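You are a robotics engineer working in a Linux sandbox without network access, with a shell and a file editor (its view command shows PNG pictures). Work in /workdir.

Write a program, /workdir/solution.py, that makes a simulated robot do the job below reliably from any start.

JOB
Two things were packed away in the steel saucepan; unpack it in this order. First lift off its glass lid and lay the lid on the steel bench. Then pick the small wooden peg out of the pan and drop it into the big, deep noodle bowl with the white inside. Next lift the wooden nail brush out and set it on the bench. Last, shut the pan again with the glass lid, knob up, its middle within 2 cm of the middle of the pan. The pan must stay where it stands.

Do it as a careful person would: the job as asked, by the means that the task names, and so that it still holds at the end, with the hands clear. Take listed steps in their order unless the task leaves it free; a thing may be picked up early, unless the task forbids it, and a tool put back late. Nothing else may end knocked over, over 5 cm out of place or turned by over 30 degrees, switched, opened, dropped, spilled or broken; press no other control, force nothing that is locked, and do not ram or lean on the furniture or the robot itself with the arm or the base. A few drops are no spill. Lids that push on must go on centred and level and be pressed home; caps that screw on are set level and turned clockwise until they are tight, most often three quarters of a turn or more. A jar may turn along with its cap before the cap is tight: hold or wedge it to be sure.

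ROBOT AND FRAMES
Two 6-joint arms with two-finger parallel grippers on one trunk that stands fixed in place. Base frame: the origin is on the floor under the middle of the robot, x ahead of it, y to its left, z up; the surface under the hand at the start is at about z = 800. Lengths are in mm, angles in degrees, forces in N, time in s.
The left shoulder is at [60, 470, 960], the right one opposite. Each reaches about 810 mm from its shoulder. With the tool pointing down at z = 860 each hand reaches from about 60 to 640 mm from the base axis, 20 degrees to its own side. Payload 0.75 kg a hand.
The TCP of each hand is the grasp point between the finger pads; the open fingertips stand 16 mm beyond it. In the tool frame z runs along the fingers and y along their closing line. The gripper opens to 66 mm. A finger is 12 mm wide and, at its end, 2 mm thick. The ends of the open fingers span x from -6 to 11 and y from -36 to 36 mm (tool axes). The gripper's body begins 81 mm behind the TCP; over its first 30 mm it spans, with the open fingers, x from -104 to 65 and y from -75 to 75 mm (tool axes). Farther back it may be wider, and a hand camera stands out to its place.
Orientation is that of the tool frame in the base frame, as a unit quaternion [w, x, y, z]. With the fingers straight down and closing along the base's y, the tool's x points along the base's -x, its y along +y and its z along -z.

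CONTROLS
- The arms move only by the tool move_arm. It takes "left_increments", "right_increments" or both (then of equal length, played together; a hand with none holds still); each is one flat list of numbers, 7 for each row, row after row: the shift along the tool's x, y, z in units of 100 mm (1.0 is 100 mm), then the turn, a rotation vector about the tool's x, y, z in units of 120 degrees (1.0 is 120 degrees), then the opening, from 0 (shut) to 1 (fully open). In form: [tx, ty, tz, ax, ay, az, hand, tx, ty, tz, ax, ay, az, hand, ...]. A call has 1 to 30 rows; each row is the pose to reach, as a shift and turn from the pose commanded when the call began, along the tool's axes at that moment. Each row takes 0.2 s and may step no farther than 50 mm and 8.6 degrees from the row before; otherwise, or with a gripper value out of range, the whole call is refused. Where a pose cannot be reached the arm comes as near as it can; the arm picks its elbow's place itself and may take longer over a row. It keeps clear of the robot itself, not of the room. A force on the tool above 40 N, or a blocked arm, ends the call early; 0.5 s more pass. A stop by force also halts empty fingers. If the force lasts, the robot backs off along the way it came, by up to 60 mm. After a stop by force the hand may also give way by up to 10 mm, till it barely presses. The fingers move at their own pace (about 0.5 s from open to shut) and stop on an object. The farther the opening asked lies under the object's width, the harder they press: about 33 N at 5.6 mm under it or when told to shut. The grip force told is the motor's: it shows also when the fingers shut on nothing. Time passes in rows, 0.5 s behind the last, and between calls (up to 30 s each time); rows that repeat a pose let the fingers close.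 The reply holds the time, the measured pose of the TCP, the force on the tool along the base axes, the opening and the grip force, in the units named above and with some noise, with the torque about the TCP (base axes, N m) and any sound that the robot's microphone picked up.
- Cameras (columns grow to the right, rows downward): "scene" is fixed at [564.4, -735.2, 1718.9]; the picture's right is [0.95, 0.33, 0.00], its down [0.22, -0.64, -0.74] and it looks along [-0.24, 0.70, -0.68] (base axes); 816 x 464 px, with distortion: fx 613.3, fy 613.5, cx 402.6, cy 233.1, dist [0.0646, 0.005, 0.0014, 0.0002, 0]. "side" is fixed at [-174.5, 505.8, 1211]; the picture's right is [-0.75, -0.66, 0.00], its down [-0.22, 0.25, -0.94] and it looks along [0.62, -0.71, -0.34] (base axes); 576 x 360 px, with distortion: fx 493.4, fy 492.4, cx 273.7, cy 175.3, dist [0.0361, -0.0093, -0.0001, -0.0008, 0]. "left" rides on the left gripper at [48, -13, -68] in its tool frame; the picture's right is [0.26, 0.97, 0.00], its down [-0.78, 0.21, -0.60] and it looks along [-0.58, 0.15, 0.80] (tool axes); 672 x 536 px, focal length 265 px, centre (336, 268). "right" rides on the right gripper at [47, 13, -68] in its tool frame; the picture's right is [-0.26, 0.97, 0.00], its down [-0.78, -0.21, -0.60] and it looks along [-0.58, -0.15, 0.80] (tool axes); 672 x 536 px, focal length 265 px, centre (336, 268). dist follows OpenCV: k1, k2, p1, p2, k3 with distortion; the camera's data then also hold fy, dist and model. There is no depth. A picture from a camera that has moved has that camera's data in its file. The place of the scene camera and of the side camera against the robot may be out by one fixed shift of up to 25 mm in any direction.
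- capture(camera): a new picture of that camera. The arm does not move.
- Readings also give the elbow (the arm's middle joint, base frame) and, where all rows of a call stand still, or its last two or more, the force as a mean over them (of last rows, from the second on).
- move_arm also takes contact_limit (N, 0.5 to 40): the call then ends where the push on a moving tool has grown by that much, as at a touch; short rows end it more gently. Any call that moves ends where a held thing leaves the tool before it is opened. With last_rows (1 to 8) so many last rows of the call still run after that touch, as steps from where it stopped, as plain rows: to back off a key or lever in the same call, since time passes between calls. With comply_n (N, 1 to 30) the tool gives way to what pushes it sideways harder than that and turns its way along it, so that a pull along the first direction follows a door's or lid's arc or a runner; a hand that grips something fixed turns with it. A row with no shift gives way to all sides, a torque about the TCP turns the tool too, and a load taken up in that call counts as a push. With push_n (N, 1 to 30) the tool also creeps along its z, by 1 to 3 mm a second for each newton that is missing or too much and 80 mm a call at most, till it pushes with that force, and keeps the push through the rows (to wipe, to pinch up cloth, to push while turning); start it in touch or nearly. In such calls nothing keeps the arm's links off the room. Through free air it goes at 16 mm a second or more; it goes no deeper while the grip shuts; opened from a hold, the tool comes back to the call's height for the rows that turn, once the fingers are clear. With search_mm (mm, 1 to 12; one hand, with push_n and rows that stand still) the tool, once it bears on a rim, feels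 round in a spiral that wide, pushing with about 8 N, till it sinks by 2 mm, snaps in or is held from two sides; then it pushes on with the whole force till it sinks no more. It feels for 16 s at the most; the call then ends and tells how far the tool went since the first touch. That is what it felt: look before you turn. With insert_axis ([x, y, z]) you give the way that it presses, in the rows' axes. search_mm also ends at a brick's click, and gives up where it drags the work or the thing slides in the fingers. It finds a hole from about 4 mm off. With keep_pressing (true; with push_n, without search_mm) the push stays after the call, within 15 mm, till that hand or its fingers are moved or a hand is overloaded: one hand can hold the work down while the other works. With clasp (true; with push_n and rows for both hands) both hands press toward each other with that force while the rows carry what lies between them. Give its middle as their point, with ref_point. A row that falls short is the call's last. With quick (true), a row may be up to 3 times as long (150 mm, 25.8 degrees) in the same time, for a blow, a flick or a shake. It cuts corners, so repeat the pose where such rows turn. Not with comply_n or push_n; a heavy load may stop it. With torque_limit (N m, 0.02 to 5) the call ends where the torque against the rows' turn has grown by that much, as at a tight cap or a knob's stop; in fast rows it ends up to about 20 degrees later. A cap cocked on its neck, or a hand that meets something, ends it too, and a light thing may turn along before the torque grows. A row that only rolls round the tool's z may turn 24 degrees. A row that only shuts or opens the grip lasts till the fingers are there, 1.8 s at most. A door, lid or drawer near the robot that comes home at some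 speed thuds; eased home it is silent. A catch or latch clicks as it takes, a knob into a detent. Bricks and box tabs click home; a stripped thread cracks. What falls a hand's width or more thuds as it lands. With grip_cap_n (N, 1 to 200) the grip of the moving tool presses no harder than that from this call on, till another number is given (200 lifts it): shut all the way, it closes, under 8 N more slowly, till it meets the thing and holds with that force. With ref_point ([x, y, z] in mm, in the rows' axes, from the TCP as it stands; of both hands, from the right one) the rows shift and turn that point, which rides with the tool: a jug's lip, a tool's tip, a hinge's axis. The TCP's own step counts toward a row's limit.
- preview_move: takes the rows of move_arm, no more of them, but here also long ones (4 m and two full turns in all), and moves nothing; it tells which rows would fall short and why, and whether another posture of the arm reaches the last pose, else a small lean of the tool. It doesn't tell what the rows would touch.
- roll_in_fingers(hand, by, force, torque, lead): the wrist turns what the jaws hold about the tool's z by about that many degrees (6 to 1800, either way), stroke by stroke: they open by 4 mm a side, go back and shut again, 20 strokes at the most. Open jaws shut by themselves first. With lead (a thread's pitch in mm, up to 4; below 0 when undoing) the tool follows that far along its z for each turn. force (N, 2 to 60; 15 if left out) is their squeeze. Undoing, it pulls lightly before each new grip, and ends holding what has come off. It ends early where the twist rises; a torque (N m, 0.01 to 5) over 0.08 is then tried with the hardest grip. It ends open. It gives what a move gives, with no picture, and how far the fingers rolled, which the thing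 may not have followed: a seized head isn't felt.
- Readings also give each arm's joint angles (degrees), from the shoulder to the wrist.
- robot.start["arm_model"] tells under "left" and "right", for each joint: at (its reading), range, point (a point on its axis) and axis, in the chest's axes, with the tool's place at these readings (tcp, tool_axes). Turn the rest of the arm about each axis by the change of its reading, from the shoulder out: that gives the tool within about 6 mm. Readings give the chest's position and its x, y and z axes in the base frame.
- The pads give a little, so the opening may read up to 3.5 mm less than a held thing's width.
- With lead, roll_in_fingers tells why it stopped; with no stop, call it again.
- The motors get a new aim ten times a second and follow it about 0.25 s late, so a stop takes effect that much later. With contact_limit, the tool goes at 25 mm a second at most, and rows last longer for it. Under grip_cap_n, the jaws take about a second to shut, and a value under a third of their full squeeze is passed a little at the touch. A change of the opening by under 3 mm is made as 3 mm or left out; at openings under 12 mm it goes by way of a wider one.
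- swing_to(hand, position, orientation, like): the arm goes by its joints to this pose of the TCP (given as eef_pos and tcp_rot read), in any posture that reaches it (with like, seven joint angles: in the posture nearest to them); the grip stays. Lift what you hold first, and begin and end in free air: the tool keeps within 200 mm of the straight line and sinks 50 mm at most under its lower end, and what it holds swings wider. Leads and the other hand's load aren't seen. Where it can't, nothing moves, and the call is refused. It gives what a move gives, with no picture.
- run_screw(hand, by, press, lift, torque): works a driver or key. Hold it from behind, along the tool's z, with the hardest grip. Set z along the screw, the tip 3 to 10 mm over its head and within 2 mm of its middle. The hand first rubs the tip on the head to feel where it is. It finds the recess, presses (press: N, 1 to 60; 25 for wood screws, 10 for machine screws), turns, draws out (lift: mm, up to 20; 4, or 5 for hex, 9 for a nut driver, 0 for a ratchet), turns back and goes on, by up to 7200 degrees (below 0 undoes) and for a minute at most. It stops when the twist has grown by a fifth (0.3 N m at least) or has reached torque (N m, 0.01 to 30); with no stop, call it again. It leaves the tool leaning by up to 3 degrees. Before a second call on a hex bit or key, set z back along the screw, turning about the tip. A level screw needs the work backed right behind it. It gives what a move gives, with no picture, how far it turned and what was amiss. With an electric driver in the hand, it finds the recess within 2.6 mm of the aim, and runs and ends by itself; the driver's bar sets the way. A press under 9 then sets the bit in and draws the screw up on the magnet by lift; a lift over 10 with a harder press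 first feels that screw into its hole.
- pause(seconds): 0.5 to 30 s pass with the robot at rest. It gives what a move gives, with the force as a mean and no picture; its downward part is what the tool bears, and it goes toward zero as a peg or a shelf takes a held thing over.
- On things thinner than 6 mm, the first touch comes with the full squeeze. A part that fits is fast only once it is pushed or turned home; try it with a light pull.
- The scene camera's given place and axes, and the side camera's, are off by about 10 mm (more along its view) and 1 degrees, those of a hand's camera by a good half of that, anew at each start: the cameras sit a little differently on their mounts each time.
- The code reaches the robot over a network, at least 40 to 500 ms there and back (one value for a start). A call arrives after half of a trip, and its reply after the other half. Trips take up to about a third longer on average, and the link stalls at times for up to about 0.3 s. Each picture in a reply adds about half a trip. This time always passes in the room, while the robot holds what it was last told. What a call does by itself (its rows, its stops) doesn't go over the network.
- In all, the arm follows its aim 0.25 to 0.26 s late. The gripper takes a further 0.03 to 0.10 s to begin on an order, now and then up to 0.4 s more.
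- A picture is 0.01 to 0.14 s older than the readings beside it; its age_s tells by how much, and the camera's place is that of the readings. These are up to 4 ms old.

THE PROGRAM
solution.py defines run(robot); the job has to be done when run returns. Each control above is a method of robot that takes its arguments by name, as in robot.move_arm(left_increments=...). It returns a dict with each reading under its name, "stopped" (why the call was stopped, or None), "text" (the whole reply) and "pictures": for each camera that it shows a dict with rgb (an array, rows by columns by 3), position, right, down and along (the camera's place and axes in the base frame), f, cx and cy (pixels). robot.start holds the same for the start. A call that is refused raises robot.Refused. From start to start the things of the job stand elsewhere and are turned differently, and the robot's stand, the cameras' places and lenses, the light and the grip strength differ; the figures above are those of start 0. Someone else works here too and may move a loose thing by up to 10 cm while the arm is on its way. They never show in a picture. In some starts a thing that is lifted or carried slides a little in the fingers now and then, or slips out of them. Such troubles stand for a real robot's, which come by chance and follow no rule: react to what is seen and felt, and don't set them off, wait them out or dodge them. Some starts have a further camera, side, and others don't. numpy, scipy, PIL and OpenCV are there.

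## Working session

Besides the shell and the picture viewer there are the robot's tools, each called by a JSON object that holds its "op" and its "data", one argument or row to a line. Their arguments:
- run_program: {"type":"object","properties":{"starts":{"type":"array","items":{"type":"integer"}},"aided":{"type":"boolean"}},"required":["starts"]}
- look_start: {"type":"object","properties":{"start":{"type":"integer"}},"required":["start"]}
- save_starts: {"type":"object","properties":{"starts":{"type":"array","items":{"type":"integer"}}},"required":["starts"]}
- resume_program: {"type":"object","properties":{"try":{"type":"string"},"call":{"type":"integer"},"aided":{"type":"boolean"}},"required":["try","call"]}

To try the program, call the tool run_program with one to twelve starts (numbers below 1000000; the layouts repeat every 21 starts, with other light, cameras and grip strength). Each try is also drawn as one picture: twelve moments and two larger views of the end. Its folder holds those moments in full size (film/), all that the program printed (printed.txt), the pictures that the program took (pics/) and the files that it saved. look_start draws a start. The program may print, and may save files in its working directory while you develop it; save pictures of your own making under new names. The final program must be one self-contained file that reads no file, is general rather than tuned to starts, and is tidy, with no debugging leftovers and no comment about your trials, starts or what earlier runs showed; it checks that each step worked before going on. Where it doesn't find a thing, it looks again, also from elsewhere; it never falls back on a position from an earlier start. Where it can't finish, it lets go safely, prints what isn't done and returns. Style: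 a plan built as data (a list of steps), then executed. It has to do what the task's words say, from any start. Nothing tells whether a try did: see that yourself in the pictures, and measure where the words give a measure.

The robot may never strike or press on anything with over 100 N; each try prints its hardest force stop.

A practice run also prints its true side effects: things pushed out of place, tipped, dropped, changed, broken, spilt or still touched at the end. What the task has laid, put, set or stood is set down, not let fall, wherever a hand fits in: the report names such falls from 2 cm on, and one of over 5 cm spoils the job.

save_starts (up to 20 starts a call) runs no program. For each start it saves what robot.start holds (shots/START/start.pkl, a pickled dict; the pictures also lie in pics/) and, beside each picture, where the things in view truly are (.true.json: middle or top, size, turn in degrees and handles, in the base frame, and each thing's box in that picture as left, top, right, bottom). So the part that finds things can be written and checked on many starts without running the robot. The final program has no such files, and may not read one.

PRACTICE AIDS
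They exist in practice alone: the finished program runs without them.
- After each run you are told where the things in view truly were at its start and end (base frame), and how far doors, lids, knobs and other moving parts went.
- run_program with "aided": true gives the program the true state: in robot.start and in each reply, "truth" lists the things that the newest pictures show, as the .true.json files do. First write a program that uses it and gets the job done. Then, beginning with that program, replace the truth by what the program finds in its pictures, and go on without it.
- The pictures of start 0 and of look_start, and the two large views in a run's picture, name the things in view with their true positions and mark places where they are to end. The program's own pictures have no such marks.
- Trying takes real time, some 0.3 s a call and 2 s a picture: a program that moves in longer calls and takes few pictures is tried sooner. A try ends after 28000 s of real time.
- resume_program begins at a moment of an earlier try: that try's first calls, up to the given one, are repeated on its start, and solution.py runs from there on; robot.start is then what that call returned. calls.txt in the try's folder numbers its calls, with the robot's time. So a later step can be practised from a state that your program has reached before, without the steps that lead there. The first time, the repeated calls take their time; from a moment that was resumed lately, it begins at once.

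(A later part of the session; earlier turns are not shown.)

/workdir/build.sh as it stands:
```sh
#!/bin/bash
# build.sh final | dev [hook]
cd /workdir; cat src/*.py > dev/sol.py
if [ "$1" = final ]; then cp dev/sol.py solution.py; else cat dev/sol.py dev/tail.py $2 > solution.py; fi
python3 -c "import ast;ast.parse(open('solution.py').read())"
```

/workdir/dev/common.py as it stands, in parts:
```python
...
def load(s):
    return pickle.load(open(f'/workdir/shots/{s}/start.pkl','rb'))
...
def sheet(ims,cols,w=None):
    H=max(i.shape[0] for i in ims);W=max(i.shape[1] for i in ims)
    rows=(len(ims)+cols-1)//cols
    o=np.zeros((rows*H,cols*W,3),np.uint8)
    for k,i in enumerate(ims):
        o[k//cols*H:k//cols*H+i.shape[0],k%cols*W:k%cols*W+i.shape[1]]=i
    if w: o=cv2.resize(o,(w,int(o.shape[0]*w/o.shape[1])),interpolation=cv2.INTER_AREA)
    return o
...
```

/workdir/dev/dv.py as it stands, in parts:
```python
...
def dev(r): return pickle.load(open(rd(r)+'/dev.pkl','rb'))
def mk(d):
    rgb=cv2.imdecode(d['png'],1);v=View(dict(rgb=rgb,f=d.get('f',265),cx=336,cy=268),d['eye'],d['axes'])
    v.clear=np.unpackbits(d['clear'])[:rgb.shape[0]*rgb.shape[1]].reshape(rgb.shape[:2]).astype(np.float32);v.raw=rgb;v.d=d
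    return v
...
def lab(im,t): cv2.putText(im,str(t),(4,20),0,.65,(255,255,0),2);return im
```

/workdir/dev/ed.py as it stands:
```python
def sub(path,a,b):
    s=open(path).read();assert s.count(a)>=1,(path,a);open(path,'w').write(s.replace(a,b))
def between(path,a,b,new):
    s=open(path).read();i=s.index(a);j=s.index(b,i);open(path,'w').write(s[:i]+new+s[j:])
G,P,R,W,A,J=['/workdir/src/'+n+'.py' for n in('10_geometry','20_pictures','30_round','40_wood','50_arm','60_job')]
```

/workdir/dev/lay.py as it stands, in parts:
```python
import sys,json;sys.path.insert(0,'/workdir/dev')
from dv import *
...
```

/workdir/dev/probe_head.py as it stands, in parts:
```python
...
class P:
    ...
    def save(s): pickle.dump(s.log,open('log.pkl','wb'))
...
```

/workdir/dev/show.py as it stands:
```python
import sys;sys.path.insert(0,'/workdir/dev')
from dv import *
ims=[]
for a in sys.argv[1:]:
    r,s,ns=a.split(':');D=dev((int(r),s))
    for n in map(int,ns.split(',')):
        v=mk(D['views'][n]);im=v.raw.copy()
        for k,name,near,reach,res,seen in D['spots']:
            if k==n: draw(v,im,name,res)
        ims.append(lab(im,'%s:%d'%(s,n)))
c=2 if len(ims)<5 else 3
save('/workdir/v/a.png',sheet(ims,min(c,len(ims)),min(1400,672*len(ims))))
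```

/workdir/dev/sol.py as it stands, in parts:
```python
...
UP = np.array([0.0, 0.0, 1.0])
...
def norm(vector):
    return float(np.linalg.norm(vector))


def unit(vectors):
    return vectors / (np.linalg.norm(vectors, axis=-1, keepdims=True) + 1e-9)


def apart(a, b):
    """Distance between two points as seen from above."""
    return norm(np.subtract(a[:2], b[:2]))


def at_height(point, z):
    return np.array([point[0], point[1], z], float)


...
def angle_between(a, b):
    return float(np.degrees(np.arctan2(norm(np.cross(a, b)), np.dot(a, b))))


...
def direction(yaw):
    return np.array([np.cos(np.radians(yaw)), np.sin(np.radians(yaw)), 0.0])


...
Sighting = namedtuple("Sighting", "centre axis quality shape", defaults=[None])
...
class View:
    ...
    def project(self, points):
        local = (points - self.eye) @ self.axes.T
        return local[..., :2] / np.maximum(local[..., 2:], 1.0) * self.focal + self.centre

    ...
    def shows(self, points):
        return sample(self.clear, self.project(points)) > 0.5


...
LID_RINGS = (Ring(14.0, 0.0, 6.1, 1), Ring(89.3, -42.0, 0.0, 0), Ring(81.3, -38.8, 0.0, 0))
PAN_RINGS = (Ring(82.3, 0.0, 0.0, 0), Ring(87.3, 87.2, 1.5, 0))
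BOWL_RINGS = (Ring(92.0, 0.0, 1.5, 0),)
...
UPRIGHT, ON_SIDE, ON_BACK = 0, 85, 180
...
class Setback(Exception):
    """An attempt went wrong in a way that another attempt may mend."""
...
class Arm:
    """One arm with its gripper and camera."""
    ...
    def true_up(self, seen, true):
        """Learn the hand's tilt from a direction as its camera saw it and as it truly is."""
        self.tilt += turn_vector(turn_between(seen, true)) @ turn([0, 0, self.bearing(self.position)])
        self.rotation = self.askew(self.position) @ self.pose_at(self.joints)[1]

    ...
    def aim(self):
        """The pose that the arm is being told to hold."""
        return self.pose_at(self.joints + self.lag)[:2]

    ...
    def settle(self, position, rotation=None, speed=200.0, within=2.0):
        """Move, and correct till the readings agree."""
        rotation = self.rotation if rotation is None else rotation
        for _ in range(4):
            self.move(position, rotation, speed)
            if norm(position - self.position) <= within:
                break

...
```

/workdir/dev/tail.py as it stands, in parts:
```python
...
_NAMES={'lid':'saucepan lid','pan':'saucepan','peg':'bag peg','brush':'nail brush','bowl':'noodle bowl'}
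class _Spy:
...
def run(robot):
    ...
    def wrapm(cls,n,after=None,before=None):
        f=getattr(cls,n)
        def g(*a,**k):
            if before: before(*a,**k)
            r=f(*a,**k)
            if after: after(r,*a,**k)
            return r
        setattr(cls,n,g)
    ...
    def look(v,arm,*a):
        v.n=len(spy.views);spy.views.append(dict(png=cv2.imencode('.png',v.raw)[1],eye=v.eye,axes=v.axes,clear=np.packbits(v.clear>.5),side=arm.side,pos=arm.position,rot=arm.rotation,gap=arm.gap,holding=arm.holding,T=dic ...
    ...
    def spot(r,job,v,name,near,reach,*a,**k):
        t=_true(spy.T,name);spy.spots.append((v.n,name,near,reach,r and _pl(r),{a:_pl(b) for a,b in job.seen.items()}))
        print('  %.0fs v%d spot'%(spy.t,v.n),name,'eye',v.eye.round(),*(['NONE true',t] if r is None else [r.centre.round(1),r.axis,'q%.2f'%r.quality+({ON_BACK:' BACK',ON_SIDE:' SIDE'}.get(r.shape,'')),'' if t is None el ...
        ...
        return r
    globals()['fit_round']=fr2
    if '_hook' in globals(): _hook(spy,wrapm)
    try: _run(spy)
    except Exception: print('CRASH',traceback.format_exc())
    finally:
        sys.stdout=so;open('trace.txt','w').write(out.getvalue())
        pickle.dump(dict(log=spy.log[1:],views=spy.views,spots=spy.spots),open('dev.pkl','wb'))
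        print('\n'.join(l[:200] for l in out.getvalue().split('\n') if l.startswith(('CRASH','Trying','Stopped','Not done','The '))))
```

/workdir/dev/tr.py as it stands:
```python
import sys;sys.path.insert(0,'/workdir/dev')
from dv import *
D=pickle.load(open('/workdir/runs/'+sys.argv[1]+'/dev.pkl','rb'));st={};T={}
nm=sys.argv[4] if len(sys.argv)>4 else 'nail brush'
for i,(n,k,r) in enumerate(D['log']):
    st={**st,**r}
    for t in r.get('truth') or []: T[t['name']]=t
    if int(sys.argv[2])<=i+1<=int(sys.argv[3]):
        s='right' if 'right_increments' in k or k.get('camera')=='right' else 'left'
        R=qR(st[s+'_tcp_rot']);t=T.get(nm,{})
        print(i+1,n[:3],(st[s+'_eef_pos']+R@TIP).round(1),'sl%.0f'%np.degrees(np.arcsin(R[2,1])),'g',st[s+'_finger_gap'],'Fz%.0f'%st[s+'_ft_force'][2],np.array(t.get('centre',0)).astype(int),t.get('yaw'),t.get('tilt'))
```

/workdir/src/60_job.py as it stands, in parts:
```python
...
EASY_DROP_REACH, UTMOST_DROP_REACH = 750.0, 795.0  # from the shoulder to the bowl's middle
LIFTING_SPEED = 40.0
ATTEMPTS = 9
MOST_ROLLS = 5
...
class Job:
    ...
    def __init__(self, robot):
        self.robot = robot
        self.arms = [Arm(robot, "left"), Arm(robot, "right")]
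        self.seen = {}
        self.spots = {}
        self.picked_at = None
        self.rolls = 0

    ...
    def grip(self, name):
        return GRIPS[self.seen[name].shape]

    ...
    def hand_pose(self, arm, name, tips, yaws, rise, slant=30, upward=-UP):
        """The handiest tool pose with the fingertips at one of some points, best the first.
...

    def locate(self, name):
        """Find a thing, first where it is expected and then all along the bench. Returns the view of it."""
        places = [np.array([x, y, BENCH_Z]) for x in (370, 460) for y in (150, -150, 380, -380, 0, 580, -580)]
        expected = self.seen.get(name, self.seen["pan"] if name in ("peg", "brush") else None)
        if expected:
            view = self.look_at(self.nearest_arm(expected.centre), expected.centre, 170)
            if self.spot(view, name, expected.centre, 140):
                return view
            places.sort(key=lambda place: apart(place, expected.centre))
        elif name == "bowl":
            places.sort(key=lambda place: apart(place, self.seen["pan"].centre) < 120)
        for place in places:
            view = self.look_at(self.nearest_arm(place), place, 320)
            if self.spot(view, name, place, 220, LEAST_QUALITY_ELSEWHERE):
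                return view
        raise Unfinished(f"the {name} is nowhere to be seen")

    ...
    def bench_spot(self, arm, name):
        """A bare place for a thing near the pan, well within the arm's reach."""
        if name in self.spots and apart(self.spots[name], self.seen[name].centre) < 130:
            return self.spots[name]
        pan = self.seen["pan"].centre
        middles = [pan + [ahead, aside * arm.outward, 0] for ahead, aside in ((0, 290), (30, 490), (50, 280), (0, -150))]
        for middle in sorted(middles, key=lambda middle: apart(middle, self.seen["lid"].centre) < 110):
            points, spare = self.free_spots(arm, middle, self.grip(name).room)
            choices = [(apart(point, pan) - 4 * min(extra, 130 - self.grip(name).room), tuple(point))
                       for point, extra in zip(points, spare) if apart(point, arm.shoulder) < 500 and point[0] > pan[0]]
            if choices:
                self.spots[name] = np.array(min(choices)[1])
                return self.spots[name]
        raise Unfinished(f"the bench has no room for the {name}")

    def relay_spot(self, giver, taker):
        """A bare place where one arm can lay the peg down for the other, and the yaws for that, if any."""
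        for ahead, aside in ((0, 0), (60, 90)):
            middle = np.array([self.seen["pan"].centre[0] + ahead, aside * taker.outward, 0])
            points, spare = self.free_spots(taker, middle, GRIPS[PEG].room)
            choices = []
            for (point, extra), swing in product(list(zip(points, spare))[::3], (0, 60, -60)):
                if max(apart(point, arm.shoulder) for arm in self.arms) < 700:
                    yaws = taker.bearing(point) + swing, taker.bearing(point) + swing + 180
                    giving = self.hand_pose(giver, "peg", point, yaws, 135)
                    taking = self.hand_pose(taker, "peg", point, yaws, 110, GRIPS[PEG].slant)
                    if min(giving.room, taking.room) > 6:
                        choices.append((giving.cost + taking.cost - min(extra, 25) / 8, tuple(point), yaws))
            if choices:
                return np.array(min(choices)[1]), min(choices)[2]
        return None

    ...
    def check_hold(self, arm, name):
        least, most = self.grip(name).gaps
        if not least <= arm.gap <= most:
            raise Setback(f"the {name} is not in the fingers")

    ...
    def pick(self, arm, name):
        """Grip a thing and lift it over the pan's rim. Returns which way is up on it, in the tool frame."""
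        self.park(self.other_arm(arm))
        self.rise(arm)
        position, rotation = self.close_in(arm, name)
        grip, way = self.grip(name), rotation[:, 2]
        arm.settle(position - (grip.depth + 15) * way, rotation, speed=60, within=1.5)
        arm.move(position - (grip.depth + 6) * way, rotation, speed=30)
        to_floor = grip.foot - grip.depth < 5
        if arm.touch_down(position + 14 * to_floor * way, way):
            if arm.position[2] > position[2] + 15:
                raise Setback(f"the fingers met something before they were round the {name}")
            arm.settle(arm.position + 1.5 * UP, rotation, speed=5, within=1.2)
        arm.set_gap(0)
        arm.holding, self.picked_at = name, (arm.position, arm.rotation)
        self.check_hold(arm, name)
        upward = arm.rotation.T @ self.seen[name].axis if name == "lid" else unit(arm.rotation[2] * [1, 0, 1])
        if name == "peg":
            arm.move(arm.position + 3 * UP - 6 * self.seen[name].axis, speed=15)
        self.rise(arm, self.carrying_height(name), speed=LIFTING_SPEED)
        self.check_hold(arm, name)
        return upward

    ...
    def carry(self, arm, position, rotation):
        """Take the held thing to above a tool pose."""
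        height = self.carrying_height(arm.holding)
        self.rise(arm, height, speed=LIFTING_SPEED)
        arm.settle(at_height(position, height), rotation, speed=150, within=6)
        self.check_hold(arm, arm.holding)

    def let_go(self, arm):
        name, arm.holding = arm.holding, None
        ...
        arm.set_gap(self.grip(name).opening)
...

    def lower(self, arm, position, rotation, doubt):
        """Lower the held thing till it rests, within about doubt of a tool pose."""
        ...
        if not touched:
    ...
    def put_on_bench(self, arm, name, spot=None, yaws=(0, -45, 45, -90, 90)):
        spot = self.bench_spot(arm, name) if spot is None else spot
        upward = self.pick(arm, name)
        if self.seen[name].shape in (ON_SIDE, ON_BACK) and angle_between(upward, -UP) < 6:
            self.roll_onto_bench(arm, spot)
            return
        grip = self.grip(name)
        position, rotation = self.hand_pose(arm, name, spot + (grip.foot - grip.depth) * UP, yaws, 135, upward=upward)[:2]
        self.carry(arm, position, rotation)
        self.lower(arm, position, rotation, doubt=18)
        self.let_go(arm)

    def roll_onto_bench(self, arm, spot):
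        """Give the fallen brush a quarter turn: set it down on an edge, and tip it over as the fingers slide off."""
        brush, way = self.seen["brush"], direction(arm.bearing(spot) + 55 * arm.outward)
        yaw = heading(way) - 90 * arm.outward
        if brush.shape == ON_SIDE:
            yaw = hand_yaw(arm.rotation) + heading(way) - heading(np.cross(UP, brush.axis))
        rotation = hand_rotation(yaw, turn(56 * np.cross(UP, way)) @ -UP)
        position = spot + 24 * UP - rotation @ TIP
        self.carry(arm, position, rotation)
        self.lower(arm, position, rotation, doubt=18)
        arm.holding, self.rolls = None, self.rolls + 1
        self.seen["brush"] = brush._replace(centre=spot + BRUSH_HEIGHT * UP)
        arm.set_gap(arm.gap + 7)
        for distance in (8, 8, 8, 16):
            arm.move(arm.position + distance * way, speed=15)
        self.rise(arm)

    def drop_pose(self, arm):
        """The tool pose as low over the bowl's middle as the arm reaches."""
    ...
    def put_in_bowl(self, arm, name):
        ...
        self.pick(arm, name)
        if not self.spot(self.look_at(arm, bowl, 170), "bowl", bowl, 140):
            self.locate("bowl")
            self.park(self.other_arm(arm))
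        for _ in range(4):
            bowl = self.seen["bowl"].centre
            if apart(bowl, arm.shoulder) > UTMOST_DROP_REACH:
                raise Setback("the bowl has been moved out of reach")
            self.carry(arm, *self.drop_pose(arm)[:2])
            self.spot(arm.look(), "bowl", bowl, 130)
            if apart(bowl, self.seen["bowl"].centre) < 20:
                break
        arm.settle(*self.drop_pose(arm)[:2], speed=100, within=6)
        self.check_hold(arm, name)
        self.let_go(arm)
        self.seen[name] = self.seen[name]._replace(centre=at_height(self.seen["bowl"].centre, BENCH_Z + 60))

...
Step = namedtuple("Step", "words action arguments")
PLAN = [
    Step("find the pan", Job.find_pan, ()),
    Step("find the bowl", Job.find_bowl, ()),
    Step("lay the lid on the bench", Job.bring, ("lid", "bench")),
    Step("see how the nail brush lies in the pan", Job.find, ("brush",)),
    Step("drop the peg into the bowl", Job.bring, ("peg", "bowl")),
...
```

```bash
cd /workdir && grep -n "tilt left\|bench_spot" runs/017_start18/trace.txt; sed -n 204,209p runs/017_start18/calls.txt | cut -c1-80; cat > dev/h_res.py <<'E'

def _hook(spy,wrapm):
    def exp(job):
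        arm=job.arms[0];arm.tilt=np.array(_TILT);arm.true_up(UP,UP)
        job.seen['pan']=Sighting(np.array([329,100,809.]),unit(np.array([-.058,0,1])),1,PAN_RINGS)
        job.seen['bowl']=Sighting(np.array([325,-195,885.]),UP,1,BOWL_RINGS)
        job.seen['lid']=Sighting(np.array([368,373,853.]),UP,1,LID_RINGS)
        job.seen['brush']=Sighting(np.array([377,596,834.]),direction(0),1,UPRIGHT)
        job.spots['brush']=np.array([380,590,800.])
        return True
    PLAN[:]=[Step('x',exp,()),PLAN[5]]
E
echo "_TILT=$(grep 'tilt left' runs/017_start18/trace.txt | sed 's/.*\[ */[/; s/ *\]/]/; s/  */,/g')" >> dev/h_res.py; tail -1 dev/h_res.py; ./build.sh dev dev/h_res.py
```

```text
10:  tilt left [1.87 0.38 0.63]
32:  v11 bench_spot [366.32 376.06 800.  ]
117:  v23 bench_spot [366.42 585.3  800.  ]
153:  v28 bench_spot [375.36 585.28 800.  ]
189:  v32 bench_spot [375.36 585.28 800.  ]
204 321.8 s move_arm
205 324.0 s move_arm
206 327.7 s move_arm
207 327.8 s capture
208 331.7 s move_arm
209 331.8 s capture
_TILT=[1.87,0.38,0.63]
```

{"op": "resume_program", "data": {
  "try": "017_start18",
  "call": 206,
  "aided": true
}}

```text
start 18: the program ran to its end; ended at 377 s after 36 calls; force stops 0; side effects: nail brush was dropped, not set down; nail brush was let fall 10 cm into its place; picture: runs/018_start18/film.png
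truly, at the start (base frame, mm): saucepan lid middle [323.0, 100.0, 920.0], turned 0.0 degrees; steel bench top [420.0, -100.0, 800.0], turned -90.0 degrees; bag peg middle [300.0, 104.0, 813.0], turned -90.0 degrees; noodle bowl middle [325.0, -195.0, 842.0], turned 58.0 degrees; nail brush middle [351.0, 100.0, 828.0], turned -90.0 degrees; saucepan middle [409.0, 100.0, 858.0], turned 0.0 degrees; bag peg's sprung half middle [305.0, 96.0, 813.0], turned to -0.0 degrees (shut 0.0, open 15.0); teapot lid middle [570.0, -108.0, 903.0], turned 80.0 degrees; handleless tea cup middle [535.0, 15.0, 839.0], turned -90.0 degrees; teapot middle [570.0, -110.0, 847.0], turned 80.0 degrees; tumbler middle [550.0, 100.0, 846.0], turned -90.0 degrees; mug middle [550.0, 225.0, 847.0], turned -70.0 degrees
truly, at the end (base frame, mm): saucepan lid middle [368.0, 373.0, 829.0], turned 5.0 degrees; steel bench top [420.0, -100.0, 800.0], turned -90.0 degrees; bag peg middle [324.0, -190.0, 820.0], turned -169.0 degrees; noodle bowl middle [325.0, -195.0, 842.0], turned 58.0 degrees; nail brush middle [379.0, 589.0, 817.0], turned -2.0 degrees; saucepan middle [409.0, 100.0, 858.0], turned 0.0 degrees; slice of bread middle [379.0, -630.0, 813.0]; bread plate middle [380.0, -630.0, 808.0], turned -90.0 degrees; bag peg's sprung half middle [317.0, -197.0, 819.0], turned to -0.0 degrees (shut 0.0, open 15.0); kitchen scale middle [575.0, -380.0, 809.0], turned 0.0 degrees
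truly, parts that move: bag peg's sprung half turns from 0 (shut) to 15 (open) degrees: -0 at the start, -0 to -0 on the way, -0 at the end; toaster cancel button slides from 0 (shut) to 2 (open) mm: -0 at the start, -0 to -0 on the way, -0 at the end; toaster browning dial turns from 0 (shut) to 250 (open) degrees: 100 at the start, 100 to 100 on the way, 100 at the end; rice cooker heat dial turns from 210 (shut) to 0 (open) degrees: 210 at the start, 210 to 210 on the way, 210 at the end; kitchen scale tare button slides from 0 (shut) to 2 (open) mm: -0 at the start, -0 to -0 on the way, -0 at the end; top bench unit drawer slides from 0 (shut) to 605 (open) mm: 0 at the start, 0 to 0 on the way, 0 at the end; kettle switch turns from 0 (shut) to 14 (open) degrees: 0 at the start, 0 to 0 on the way, 0 at the end; second bench unit drawer slides from 0 (shut) to 605 (open) mm: 0 at the start, 0 to 0 on the way, 0 at the end
```

```bash
cd /workdir && ls runs/017_start18; python3 dev/tr.py 017_start18 124 130; for r in 011_start9 011_start4 011_start5 010_start5 016_start19 016_start20 017_start22 017_start29 017_start30 017_start33; do python3 dev/ev.py $r | grep "stopped in" | cut -c1-120 | sed "s/^/$r/"; done
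```

```text
calls.txt
dev.pkl
film
film.png
pics
printed.txt
solution.py
trace.txt
124 mov [344.7  95.7 824.9] sl2 g 52.2 Fz5 [350 100 828] -90.0 3
125 mov [344.7  95.8 824.7] sl2 g 35.1 Fz6 [346 100 828] -90.0 4
126 mov [344.3  97.5 932.9] sl2 g 35.1 Fz-9 [348 101 921] -89.0 4
127 mov [363.5 485.6 935.6] sl-3 g 0.0 Fz3 [481 696 818] -55.0 180
128 mov [363.1 483.6 935.6] sl-3 g 0.0 Fz-0 [482 695 817] -56.0 180
129 mov [363.1 483.7 935.6] sl-3 g 52.5 Fz-1 [482 695 817] -56.0 180
130 mov [360.5 483.7 980.1] sl-3 g 52.5 Fz-10 [482 695 817] -56.0 180
011_start9 #175 302s brush [ -25  114 -102] -> [326 265 818] yaw -8.0 tilt 90 | l z950 [340 393 954] yaw -24 lean 7 gap 0.0 stoppe
011_start4 #158 288s lid [-2  4 -2] -> [368 445 829] yaw -1.0 tilt 0 | l z858 [374 444 900] yaw 1 lean 5 gap 0.0 stopped in row 8 
011_start4 #183 330s lid [-3 10  0] -> [365 455 829] yaw -4.0 tilt 0 | l z855 [372 447 949] yaw 1 lean 5 gap 0.0 stopped in row 15
010_start5 #90 159s brush [-64   2  -4] -> [287 202 824] yaw -70.0 tilt 177 | l z841 [351 201 917] yaw -91 lean 8 gap 0.0 stopped 
010_start5 #108 188s brush [-4 -3  3] -> [283 199 827] yaw -71.0 tilt 163 | l z847 [295 211 847] yaw -72 lean 11 gap 54.5 stopped 
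010_start5 #125 215s brush [-3 -4  0] -> [280 195 827] yaw -73.0 tilt 165 | l z844 [293 210 844] yaw -71 lean 16 gap 54.5 stopped 
016_start20 #199 324s lid [-2  2 -3] -> [368 382 829] yaw 2.0 tilt 0 | l z857 [372 381 897] yaw 0 lean 2 gap 0.0 stopped in row 8 (
017_start22 #173 270s brush [ 6 11  1] -> [357 161 829] yaw -88.0 tilt 74 | l z838 [348 147 917] yaw -91 lean 5 gap 0.0 stopped in 
017_start29 #222 353s lid [ 0 -6 -3] -> [469 413 829] yaw 2.0 tilt 0 | l z856 [471 418 929] yaw 0 lean 1 gap 0.0 stopped in row 12 
017_start30 #159 268s lid [-11  17  -1] -> [364 420 829] yaw 6.0 tilt 0 | l z855 [376 401 973] yaw 0 lean 1 gap 0.0 stopped in row 
017_start33 #127 195s brush [-22  -5  -1] -> [329 145 827] yaw -106.0 tilt 3 | l z838 [351 147 932] yaw -91 lean 3 gap 0.0 stopped 
```

```bash
cd /workdir && sed -i 's/\[380,590,800.\]/[330,550,800.]/' dev/h_res.py && ./build.sh dev dev/h_res.py
```

```text
(no output)
```

{"op": "resume_program", "data": {
  "try": "017_start18",
  "call": 206,
  "aided": true
}}

```text
start 18: the program ran to its end; ended at 378 s after 37 calls; force stops 0; side effects: none; picture: runs/019_start18/film.png
truly, at the start (base frame, mm): saucepan lid middle [323.0, 100.0, 920.0], turned 0.0 degrees; steel bench top [420.0, -100.0, 800.0], turned -90.0 degrees; bag peg middle [300.0, 104.0, 813.0], turned -90.0 degrees; noodle bowl middle [325.0, -195.0, 842.0], turned 58.0 degrees; nail brush middle [351.0, 100.0, 828.0], turned -90.0 degrees; saucepan middle [409.0, 100.0, 858.0], turned 0.0 degrees; bag peg's sprung half middle [305.0, 96.0, 813.0], turned to -0.0 degrees (shut 0.0, open 15.0); teapot lid middle [570.0, -108.0, 903.0], turned 80.0 degrees; handleless tea cup middle [535.0, 15.0, 839.0], turned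 -90.0 degrees; teapot middle [570.0, -110.0, 847.0], turned 80.0 degrees; tumbler middle [550.0, 100.0, 846.0], turned -90.0 degrees; mug middle [550.0, 225.0, 847.0], turned -70.0 degrees
truly, at the end (base frame, mm): saucepan lid middle [368.0, 373.0, 829.0], turned 5.0 degrees; steel bench top [420.0, -100.0, 800.0], turned -90.0 degrees; bag peg middle [324.0, -190.0, 820.0], turned -169.0 degrees; noodle bowl middle [325.0, -195.0, 842.0], turned 58.0 degrees; nail brush middle [328.0, 549.0, 817.0], turned -2.0 degrees; saucepan middle [409.0, 100.0, 858.0], turned 0.0 degrees; slice of bread middle [379.0, -630.0, 813.0]; bread plate middle [380.0, -630.0, 808.0], turned -90.0 degrees; bag peg's sprung half middle [317.0, -197.0, 819.0], turned to -0.0 degrees (shut 0.0, open 15.0); kitchen scale middle [575.0, -380.0, 809.0], turned 0.0 degrees
truly, parts that move: bag peg's sprung half turns from 0 (shut) to 15 (open) degrees: -0 at the start, -0 to -0 on the way, -0 at the end; kettle switch turns from 0 (shut) to 14 (open) degrees: 0 at the start, 0 to 0 on the way, 0 at the end; top bench unit drawer slides from 0 (shut) to 605 (open) mm: 0 at the start, 0 to 0 on the way, 0 at the end; second bench unit drawer slides from 0 (shut) to 605 (open) mm: 0 at the start, 0 to 0 on the way, 0 at the end
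```

```bash
cd /workdir && cat > /tmp/e.py <<'E'
import sys;sys.path.insert(0,'/workdir/dev')
from ed import *
sub(J,'LIFTING_SPEED = 40.0\n','LIFTING_SPEED, CARRYING_SPEED = 40.0, 100.0\n')
sub(J,'rotation, speed=150, within=6)','rotation, speed=CARRYING_SPEED, within=6)')
sub(J,'''        if name in self.spots and apart(self.spots[name], self.seen[name].centre) < 130:
            return self.spots[name]
''','''        if name in self.put_at and apart(self.put_at[name], self.seen[name].centre) < 130:
            return self.put_at[name]
''')
sub(J,'''                self.spots[name] = np.array(min(choices)[1])
                return self.spots[name]
''','''                return np.array(min(choices)[1])
''')
sub(J,'self.spots = {}','self.put_at = {}')
between(J,'        if self.seen[name].shape in (ON_SIDE, ON_BACK) and','    def roll_onto_bench(','''        if self.seen[name].shape in (ON_SIDE, ON_BACK) and angle_between(upward, -UP) < 6:
            self.roll_onto_bench(arm, spot)
        else:
            tips = spot + (self.grip(name).foot - self.grip(name).depth) * UP
            position, rotation = self.hand_pose(arm, name, tips, yaws, 135, upward=upward)[:2]
            self.carry(arm, position, rotation)
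            self.lower(arm, position, rotation, doubt=18)
            self.let_go(arm)
        self.put_at[name] = spot

''')
between(J,'''            self.carry(arm, *self.drop_pose(arm)[:2])''','''        self.check_hold(arm, name)
        self.let_go(arm)
        self.seen[name] = self.seen[name]._replace(centre=at_height(self.seen["bowl"]''','''            self.carry(arm, *self.drop_pose(arm)[:2])
            if not self.has_moved(arm, "bowl"):
                arm.settle(*self.drop_pose(arm)[:2], speed=CARRYING_SPEED, within=6)
                if not self.has_moved(arm, "bowl"):
                    break
        else:
            raise Setback("the bowl is not seen in one steady place")
''')
sub(J,'''    def locate(self, name):''','''    def has_moved(self, arm, name):
        before = self.seen[name].centre
        self.spot(arm.look(), name, before, 130)
        return apart(before, self.seen[name].centre) > 20

    def locate(self, name):''')
E
python3 /tmp/e.py; cat > dev/h_drop.py <<'E'

def _hook(spy,wrapm):
    rng=np.random.default_rng(int(abs(np.sum(spy.start['left_eef_pos'])*10+np.sum(spy.start['left_ft_force'])*1000))+_SEED)
    left=dict(_DROPS);st=dict(n=None)
    def held(r,a,g):
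        if g==0 and not a.holding: st['n']=int(rng.integers(*_ROWS))
    wrapm(Arm,'set_gap',held)
    play=Arm.play
    def p2(a,aims):
        if a.holding and left.get(a.holding) and st['n'] is not None and a.gap>4:
            if st['n']<len(aims):
                n=max(st['n'],1);st['n']=None;left[a.holding]-=1
                play(a,aims[:n]);a.gap_asked=a.gap+12;play(a,(aims+aims[-1:]*3)[n:n+3]);a.gap_asked=0;play(a,[a.aim()]*4)
                t=spy.T[_NAMES[a.holding]];print('The DROP #%d'%(len(spy.log)-1),a.holding,np.array(t['centre']).astype(int),t.get('yaw'),t.get('tilt'))
                raise Setback('x')
            st['n']-=len(aims)
        play(a,aims)
    Arm.play=p2
E
(cat dev/h_drop.py; echo "_SEED=1;_DROPS=dict(peg=3,brush=3);_ROWS=(8,40)") > /tmp/h.py; sed -i "s/if l.startswith(('CRASH'/if l!='Trying again: x' and l.startswith(('CRASH'/; s/l\[:200\] for l in out/l[:110] for l in out/" dev/tail.py; ./build.sh dev /tmp/h.py
```

```text
(no output)
```

{"op": "run_program", "data": {
  "starts": [21,23,24,26],
  "aided": true
}}

```text
start 21: the program ran to its end; ended at 531 s after 306 calls; force stops 0; side effects: none; picture: runs/020_start21/film.png
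truly, at the start (base frame, mm): saucepan lid middle [323.0, 150.0, 920.0], turned 0.0 degrees; steel bench top [420.0, -50.0, 800.0], turned -90.0 degrees; bag peg middle [300.0, 154.0, 813.0], turned -90.0 degrees; noodle bowl middle [359.0, -77.0, 842.0], turned 8.0 degrees; nail brush middle [351.0, 150.0, 828.0], turned -90.0 degrees; saucepan middle [409.0, 150.0, 858.0], turned 0.0 degrees; bag peg's sprung half middle [305.0, 146.0, 813.0], turned to -0.0 degrees (shut 0.0, open 15.0); teapot lid middle [570.0, -58.0, 903.0], turned 80.0 degrees; mug middle [550.0, 275.0, 847.0], turned -70.0 degrees; teapot middle [570.0, -60.0, 847.0], turned 80.0 degrees; handleless tea cup middle [535.0, 65.0, 839.0], turned -90.0 degrees; tumbler middle [550.0, 150.0, 846.0], turned -90.0 degrees; mug middle [610.0, 390.0, 847.0], turned -120.0 degrees; toaster cancel button middle [650.0, 220.0, 838.0], slid to -0.0 (shut 0.0, open 2.0); toaster browning dial middle [647.0, 160.0, 838.0], turned to 100.0 degrees (shut 0.0, open 250.0)
truly, at the end (base frame, mm): saucepan lid middle [322.0, 150.0, 920.0], turned 1.0 degrees; steel bench top [420.0, -50.0, 800.0], turned -90.0 degrees; bag peg middle [356.0, -79.0, 820.0], turned -55.0 degrees; noodle bowl middle [359.0, -77.0, 842.0], turned 8.0 degrees; nail brush middle [386.0, 647.0, 817.0], turned 178.0 degrees; saucepan middle [408.0, 150.0, 858.0], turned 0.0 degrees; slice of bread middle [379.0, -580.0, 813.0]; bread plate middle [380.0, -580.0, 808.0], turned -90.0 degrees; mug middle [550.0, 275.0, 847.0], turned -70.0 degrees; mug middle [610.0, 390.0, 847.0], turned -120.0 degrees; microwave door middle [628.0, -654.0, 941.0], turned to 0.0 degrees (shut 0.0, open 100.0); kitchen scale middle [575.0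, -330.0, 809.0], turned 0.0 degrees
truly, parts that move: bag peg's sprung half turns from 0 (shut) to 15 (open) degrees: -0 at the start, -0 to -0 on the way, -0 at the end; toaster cancel button slides from 0 (shut) to 2 (open) mm: -0 at the start, -0 to -0 on the way, -0 at the end; toaster browning dial turns from 0 (shut) to 250 (open) degrees: 100 at the start, 100 to 100 on the way, 100 at the end; microwave door turns from 0 (shut) to 100 (open) degrees: 0 at the start, 0 to 0 on the way, 0 at the end; rice cooker heat dial turns from 210 (shut) to 0 (open) degrees: 210 at the start, 210 to 210 on the way, 210 at the end; top bench unit drawer slides from 0 (shut) to 605 (open) mm: 0 at the start, 0 to 0 on the way, 0 at the end; kettle switch turns from 0 (shut) to 14 (open) degrees: 0 at the start, 0 to 0 on the way, 0 at the end; toaster lever slides from 0 (shut) to 76 (open) mm: -0 at the start, -0 to -0 on the way, -0 at the end
The DROP #95 peg [356 -79 820] -55.0 20
The DROP #132 brush [346 150 828] -90.0 3
The DROP #173 brush [302 169 825] -87.0 3
The DROP #205 brush [442 273 817] 15.0 77

start 23: the program ran to its end; ended at 331 s after 217 calls; force stops 0; side effects: none; picture: runs/020_start23/film.png
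truly, at the start (base frame, mm): saucepan lid middle [323.0, 150.0, 920.0], turned 0.0 degrees; steel bench top [420.0, -50.0, 800.0], turned -90.0 degrees; bag peg middle [300.0, 154.0, 813.0], turned -90.0 degrees; noodle bowl middle [328.0, -165.0, 842.0], turned 7.0 degrees; nail brush middle [351.0, 150.0, 828.0], turned -90.0 degrees; saucepan middle [409.0, 150.0, 858.0], turned 0.0 degrees; mug middle [550.0, 275.0, 847.0], turned -70.0 degrees; bag peg's sprung half middle [305.0, 146.0, 813.0], turned to -0.0 degrees (shut 0.0, open 15.0); tumbler middle [550.0, 150.0, 846.0], turned -90.0 degrees; teapot lid middle [570.0, -58.0, 903.0], turned 80.0 degrees; handleless tea cup middle [535.0, 65.0, 839.0], turned -90.0 degrees; mug middle [610.0, 390.0, 847.0], turned -120.0 degrees; toaster cancel button middle [650.0, 220.0, 838.0], slid to -0.0 (shut 0.0, open 2.0); teapot middle [570.0, -60.0, 847.0], turned 80.0 degrees; toaster browning dial middle [647.0, 160.0, 838.0], turned to 100.0 degrees (shut 0.0, open 250.0); toaster lever middle [756.0, 190.0, 926.0], slid to -0.0 (shut 0.0, open 76.0)
truly, at the end (base frame, mm): saucepan lid middle [372.0, 453.0, 829.0], turned -3.0 degrees; steel bench top [420.0, -50.0, 800.0], turned -90.0 degrees; bag peg middle [273.0, 148.0, 818.0], turned -10.0 degrees; noodle bowl middle [328.0, -165.0, 842.0], turned 7.0 degrees; nail brush middle [340.0, 150.0, 827.0], turned -91.0 degrees; saucepan middle [398.0, 149.0, 857.0], turned -1.0 degrees; slice of bread middle [379.0, -580.0, 813.0]; bread plate middle [380.0, -580.0, 808.0], turned -90.0 degrees; bag peg's sprung half middle [279.0, 148.0, 810.0], turned to -0.0 degrees (shut 0.0, open 15.0); mug middle [550.0, 275.0, 847.0], turned -70.0 degrees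; microwave door middle [628.0, -654.0, 941.0], turned to 0.0 degrees (shut 0.0, open 100.0); mug middle [610.0, 390.0, 847.0], turned -120.0 degrees
truly, parts that move: bag peg's sprung half turns from 0 (shut) to 15 (open) degrees: -0 at the start, -0 to -0 on the way, -0 at the end; toaster cancel button slides from 0 (shut) to 2 (open) mm: -0 at the start, -0 to -0 on the way, -0 at the end; toaster browning dial turns from 0 (shut) to 250 (open) degrees: 100 at the start, 100 to 100 on the way, 100 at the end; toaster lever slides from 0 (shut) to 76 (open) mm: -0 at the start, -0 to -0 on the way, -0 at the end; microwave door turns from 0 (shut) to 100 (open) degrees: 0 at the start, 0 to 0 on the way, 0 at the end; rice cooker heat dial turns from 210 (shut) to 0 (open) degrees: 210 at the start, 210 to 210 on the way, 210 at the end; kitchen scale tare button slides from 0 (shut) to 2 (open) mm: -0 at the start, -0 to -0 on the way, -0 at the end; top bench unit drawer slides from 0 (shut) to 605 (open) mm: 0 at the start, 0 to 0 on the way, 0 at the end
The DROP #91 peg [289 122 812] 85.0 177
The DROP #132 peg [283 128 812] 85.0 177
The DROP #163 peg [273 148 818] -10.0 90
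Trying again: the peg is no longer where it was
Trying again: the peg is no longer where it was
Stopped: the peg is nowhere to be seen
Not done: drop the peg into the bowl; set the nail brush on the bench; shut the pan with the lid

start 24: the program ran to its end; ended at 310 s after 177 calls; force stops 0; side effects: none; picture: runs/020_start24/film.png
truly, at the start (base frame, mm): saucepan lid middle [323.0, 150.0, 920.0], turned 0.0 degrees; steel bench top [420.0, -50.0, 800.0], turned -90.0 degrees; bag peg middle [300.0, 154.0, 813.0], turned -90.0 degrees; noodle bowl middle [360.0, -121.0, 842.0], turned 77.0 degrees; nail brush middle [351.0, 150.0, 828.0], turned -90.0 degrees; saucepan middle [409.0, 150.0, 858.0], turned 0.0 degrees; bag peg's sprung half middle [305.0, 146.0, 813.0], turned to -0.0 degrees (shut 0.0, open 15.0); teapot lid middle [570.0, -58.0, 903.0], turned 80.0 degrees; handleless tea cup middle [535.0, 65.0, 839.0], turned -90.0 degrees; teapot middle [570.0, -60.0, 847.0], turned 80.0 degrees; tumbler middle [550.0, 150.0, 846.0], turned -90.0 degrees; mug middle [550.0, 275.0, 847.0], turned -70.0 degrees
truly, at the end (base frame, mm): saucepan lid middle [369.0, 424.0, 829.0], turned 1.0 degrees; steel bench top [420.0, -50.0, 800.0], turned -90.0 degrees; noodle bowl middle [360.0, -121.0, 842.0], turned 77.0 degrees; nail brush middle [349.0, 150.0, 828.0], turned -90.0 degrees; saucepan middle [407.0, 149.0, 858.0], turned 0.0 degrees; slice of bread middle [379.0, -580.0, 813.0]; bread plate middle [380.0, -580.0, 808.0], turned -90.0 degrees; mug middle [550.0, 275.0, 847.0], turned -70.0 degrees; mug middle [610.0, 390.0, 847.0], turned -120.0 degrees; microwave door middle [628.0, -654.0, 941.0], turned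 to 0.0 degrees (shut 0.0, open 100.0)
truly, parts that move: bag peg's sprung half turns from 0 (shut) to 15 (open) degrees: -0 at the start, -0 to -0 on the way, -0 at the end; microwave door turns from 0 (shut) to 100 (open) degrees: 0 at the start, 0 to 0 on the way, 0 at the end; toaster browning dial turns from 0 (shut) to 250 (open) degrees: 100 at the start, 100 to 100 on the way, 100 at the end; toaster cancel button slides from 0 (shut) to 2 (open) mm: -0 at the start, -0 to -0 on the way, -0 at the end; rice cooker heat dial turns from 210 (shut) to 0 (open) degrees: 210 at the start, 210 to 210 on the way, 210 at the end; kettle switch turns from 0 (shut) to 14 (open) degrees: 0 at the start, 0 to 0 on the way, 0 at the end; toaster lever slides from 0 (shut) to 76 (open) mm: -0 at the start, -0 to -0 on the way, -0 at the end; kitchen scale tare button slides from 0 (shut) to 2 (open) mm: -0 at the start, -0 to -0 on the way, -0 at the end
The DROP #86 peg [290 135 812] -88.0 3
The DROP #113 peg [286 126 819] -10.0 90
Trying again: the peg is no longer where it was
Stopped: the peg is nowhere to be seen
Not done: drop the peg into the bowl; set the nail brush on the bench; shut the pan with the lid

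start 26: the program ran to its end; ended at 272 s after 155 calls; force stops 0; side effects: none; picture: runs/020_start26/film.png
truly, at the start (base frame, mm): saucepan lid middle [323.0, 200.0, 920.0], turned 0.0 degrees; steel bench top [420.0, 0.0, 800.0], turned -90.0 degrees; bag peg middle [300.0, 204.0, 813.0], turned -90.0 degrees; noodle bowl middle [349.0, -45.0, 842.0], turned -104.0 degrees; nail brush middle [351.0, 200.0, 828.0], turned -90.0 degrees; saucepan middle [409.0, 200.0, 858.0], turned 0.0 degrees; bag peg's sprung half middle [305.0, 196.0, 813.0], turned to -0.0 degrees (shut 0.0, open 15.0); teapot lid middle [570.0, -8.0, 903.0], turned 80.0 degrees; teapot middle [570.0, -10.0, 847.0], turned 80.0 degrees; handleless tea cup middle [535.0, 115.0, 839.0], turned -90.0 degrees; mug middle [550.0, 325.0, 847.0], turned -70.0 degrees; tumbler middle [550.0, 200.0, 846.0], turned -90.0 degrees
truly, at the end (base frame, mm): saucepan lid middle [374.0, 492.0, 829.0], turned 2.0 degrees; steel bench top [420.0, 0.0, 800.0], turned -90.0 degrees; noodle bowl middle [349.0, -45.0, 842.0], turned -104.0 degrees; nail brush middle [348.0, 201.0, 828.0], turned -90.0 degrees; saucepan middle [406.0, 200.0, 858.0], turned 0.0 degrees; slice of bread middle [379.0, -530.0, 813.0]; bread plate middle [380.0, -530.0, 808.0], turned -90.0 degrees; mug middle [550.0, 325.0, 847.0], turned -70.0 degrees; microwave door middle [628.0, -604.0, 941.0], turned to 0.0 degrees (shut 0.0, open 100.0); dish cloth middle [392.0, -772.0, 801.0], its own corners [[265.0, -642.0, 802.0], [260.0, -889.0, 801.0], [510.0, -896.0, 801.0], [515.0, -649.0, 802.0]], 100% lying open; mug middle [610.0, 440.0, 847.0], turned -120.0 degrees
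truly, parts that move: bag peg's sprung half turns from 0 (shut) to 15 (open) degrees: -0 at the start, -0 to -0 on the way, -0 at the end; microwave door turns from 0 (shut) to 100 (open) degrees: 0 at the start, 0 to 0 on the way, 0 at the end; toaster browning dial turns from 0 (shut) to 250 (open) degrees: 100 at the start, 100 to 100 on the way, 100 at the end; toaster cancel button slides from 0 (shut) to 2 (open) mm: -0 at the start, -0 to -0 on the way, -0 at the end; rice cooker heat dial turns from 210 (shut) to 0 (open) degrees: 210 at the start, 210 to 210 on the way, 210 at the end; kettle switch turns from 0 (shut) to 14 (open) degrees: 0 at the start, 0 to 0 on the way, 0 at the end; toaster lever slides from 0 (shut) to 76 (open) mm: -0 at the start, -0 to -0 on the way, -0 at the end; kettle lid turns from 0 (shut) to 82 (open) degrees: -0 at the start, -0 to -0 on the way, -0 at the end
The DROP #84 peg [289 203 812] -90.0 3
The DROP #113 peg [288 161 810] -169.0 88
Stopped: the peg is nowhere to be seen
Not done: drop the peg into the bowl; set the nail brush on the bench; shut the pan with the lid
```

```bash
cd /workdir && cat > dev/crop.py <<'E'
import sys;sys.path.insert(0,'/workdir/dev')
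from dv import *
ims=[]
for d in sorted(glob.glob('/workdir/runs/'+sys.argv[1])):
    D=pickle.load(open(d+'/dev.pkl','rb'));k=0
    for n,x in enumerate(D['views']):
        t=x['T'].get('bag peg')
        if not t or x['holding'] or not int(sys.argv[2])<t['tilt']<int(sys.argv[3]): continue
        c=np.array(x['T']["bag peg's sprung half"]['pivot']);v=mk(x)
        if norm(v.eye-c)>300 or not v.shows(c[None])[0]: continue
        p=v.project(c);r=265*50/((c-v.eye)@v.axes[2])
        im=cv2.warpAffine(v.raw,np.array([[120/r,0,120-p[0]*120/r],[0,120/r,120-p[1]*120/r]]),(240,240),flags=cv2.INTER_CUBIC)
        ims.append(lab(im,d[-2:]+':%d'%n));k+=1
        if k==int(sys.argv[4]): break
save('/workdir/v/a.png',sheet(ims,5))
E
python3 dev/crop.py '020*' 60 120 5; python3 dev/ev.py '020_start2[346]' | grep "pan\|==" | cut -c1-120
```

```text
== 020_start23
 #129 178s pan [-5 -1  0] -> [404 149 858] yaw 0.0 tilt 3 | l z828 [286 137 827] yaw 174 lean 9 gap 14.1 
 #159 228s pan [-5  0 -1] -> [399 149 857] yaw 0.0 tilt 3 | l z827 [282 142 825] yaw 174 lean 5 gap 14.1 
== 020_start24
 #110 180s pan [-2 -1  0] -> [407 149 858] yaw 0.0 tilt 3 | l z826 [303 137 826] yaw 3 lean 5 gap 13.9 
== 020_start26
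 #110 182s pan [-3  0  0] -> [406 200 858] yaw 0.0 tilt 3 | l z824 [285 202 824] yaw 177 lean 3 gap 14.2 
```

View /workdir/v/a.png

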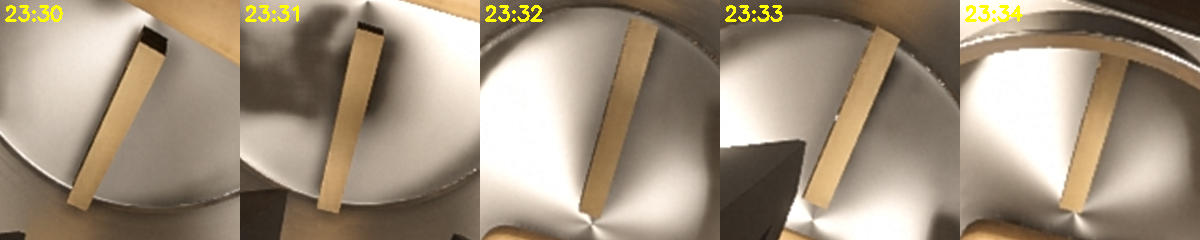

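```bash
cd /workdir && python3 dev/tr.py 020_start23 126 130 "bag peg"; python3 dev/tr.py 020_start26 107 111 "bag peg"; grep -n "6 \* self.seen\|3 \* UP" -B3 -A2 src_v1/60_job.py | head -30; grep -l "6 \* self.seen" runs/*/solution.py | head -3; python3 dev/show.py 20:24:22,23,24 20:26:22
```

```text
126 mov [292. 135. 811.] sl2 g 31.9 Fz-5 [289 122 812] 85.0 177
127 mov [291.9 134.7 811.3] sl2 g 31.9 Fz-6 [289 122 812] 85.0 177
128 mov [292.2 134.1 812.1] sl2 g 14.1 Fz0 [289 125 814] 85.0 176
129 mov [286.5 136.5 810.9] sl2 g 14.1 Fz0 [284 127 813] 85.0 176
130 mov [285.5 135.6 863.6] sl2 g 14.1 Fz-10 [283 126 865] 84.0 176
107 mov [294.3 201.9 807.3] sl-3 g 32.0 Fz-10 [289 203 812] -90.0 3
108 mov [294.6 201.2 808.1] sl-3 g 32.0 Fz-4 [289 203 812] -90.0 3
109 mov [294.2 199.9 808.3] sl-3 g 14.2 Fz1 [289 203 813] -90.0 3
110 mov [288.1 202.9 808.1] sl-3 g 14.2 Fz0 [283 206 813] -90.0 3
111 mov [286.3 202.  920.9] sl-3 g 14.2 Fz-10 [279 203 925] -91.0 3
268-        self.check_hold(arm, name)
269-        arm.holding = True
270-        if name == "peg":
271:            arm.move(arm.position + 3 * UP - 6 * self.seen[name].axis, speed=15)
272-        return arm.rotation.T @ self.seen[name].axis if name == "lid" else unit(arm.rotation[2] * [1, 0, 1])
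273-
runs/006_start0/solution.py
runs/007_start0/solution.py
runs/008_start1/solution.py
```

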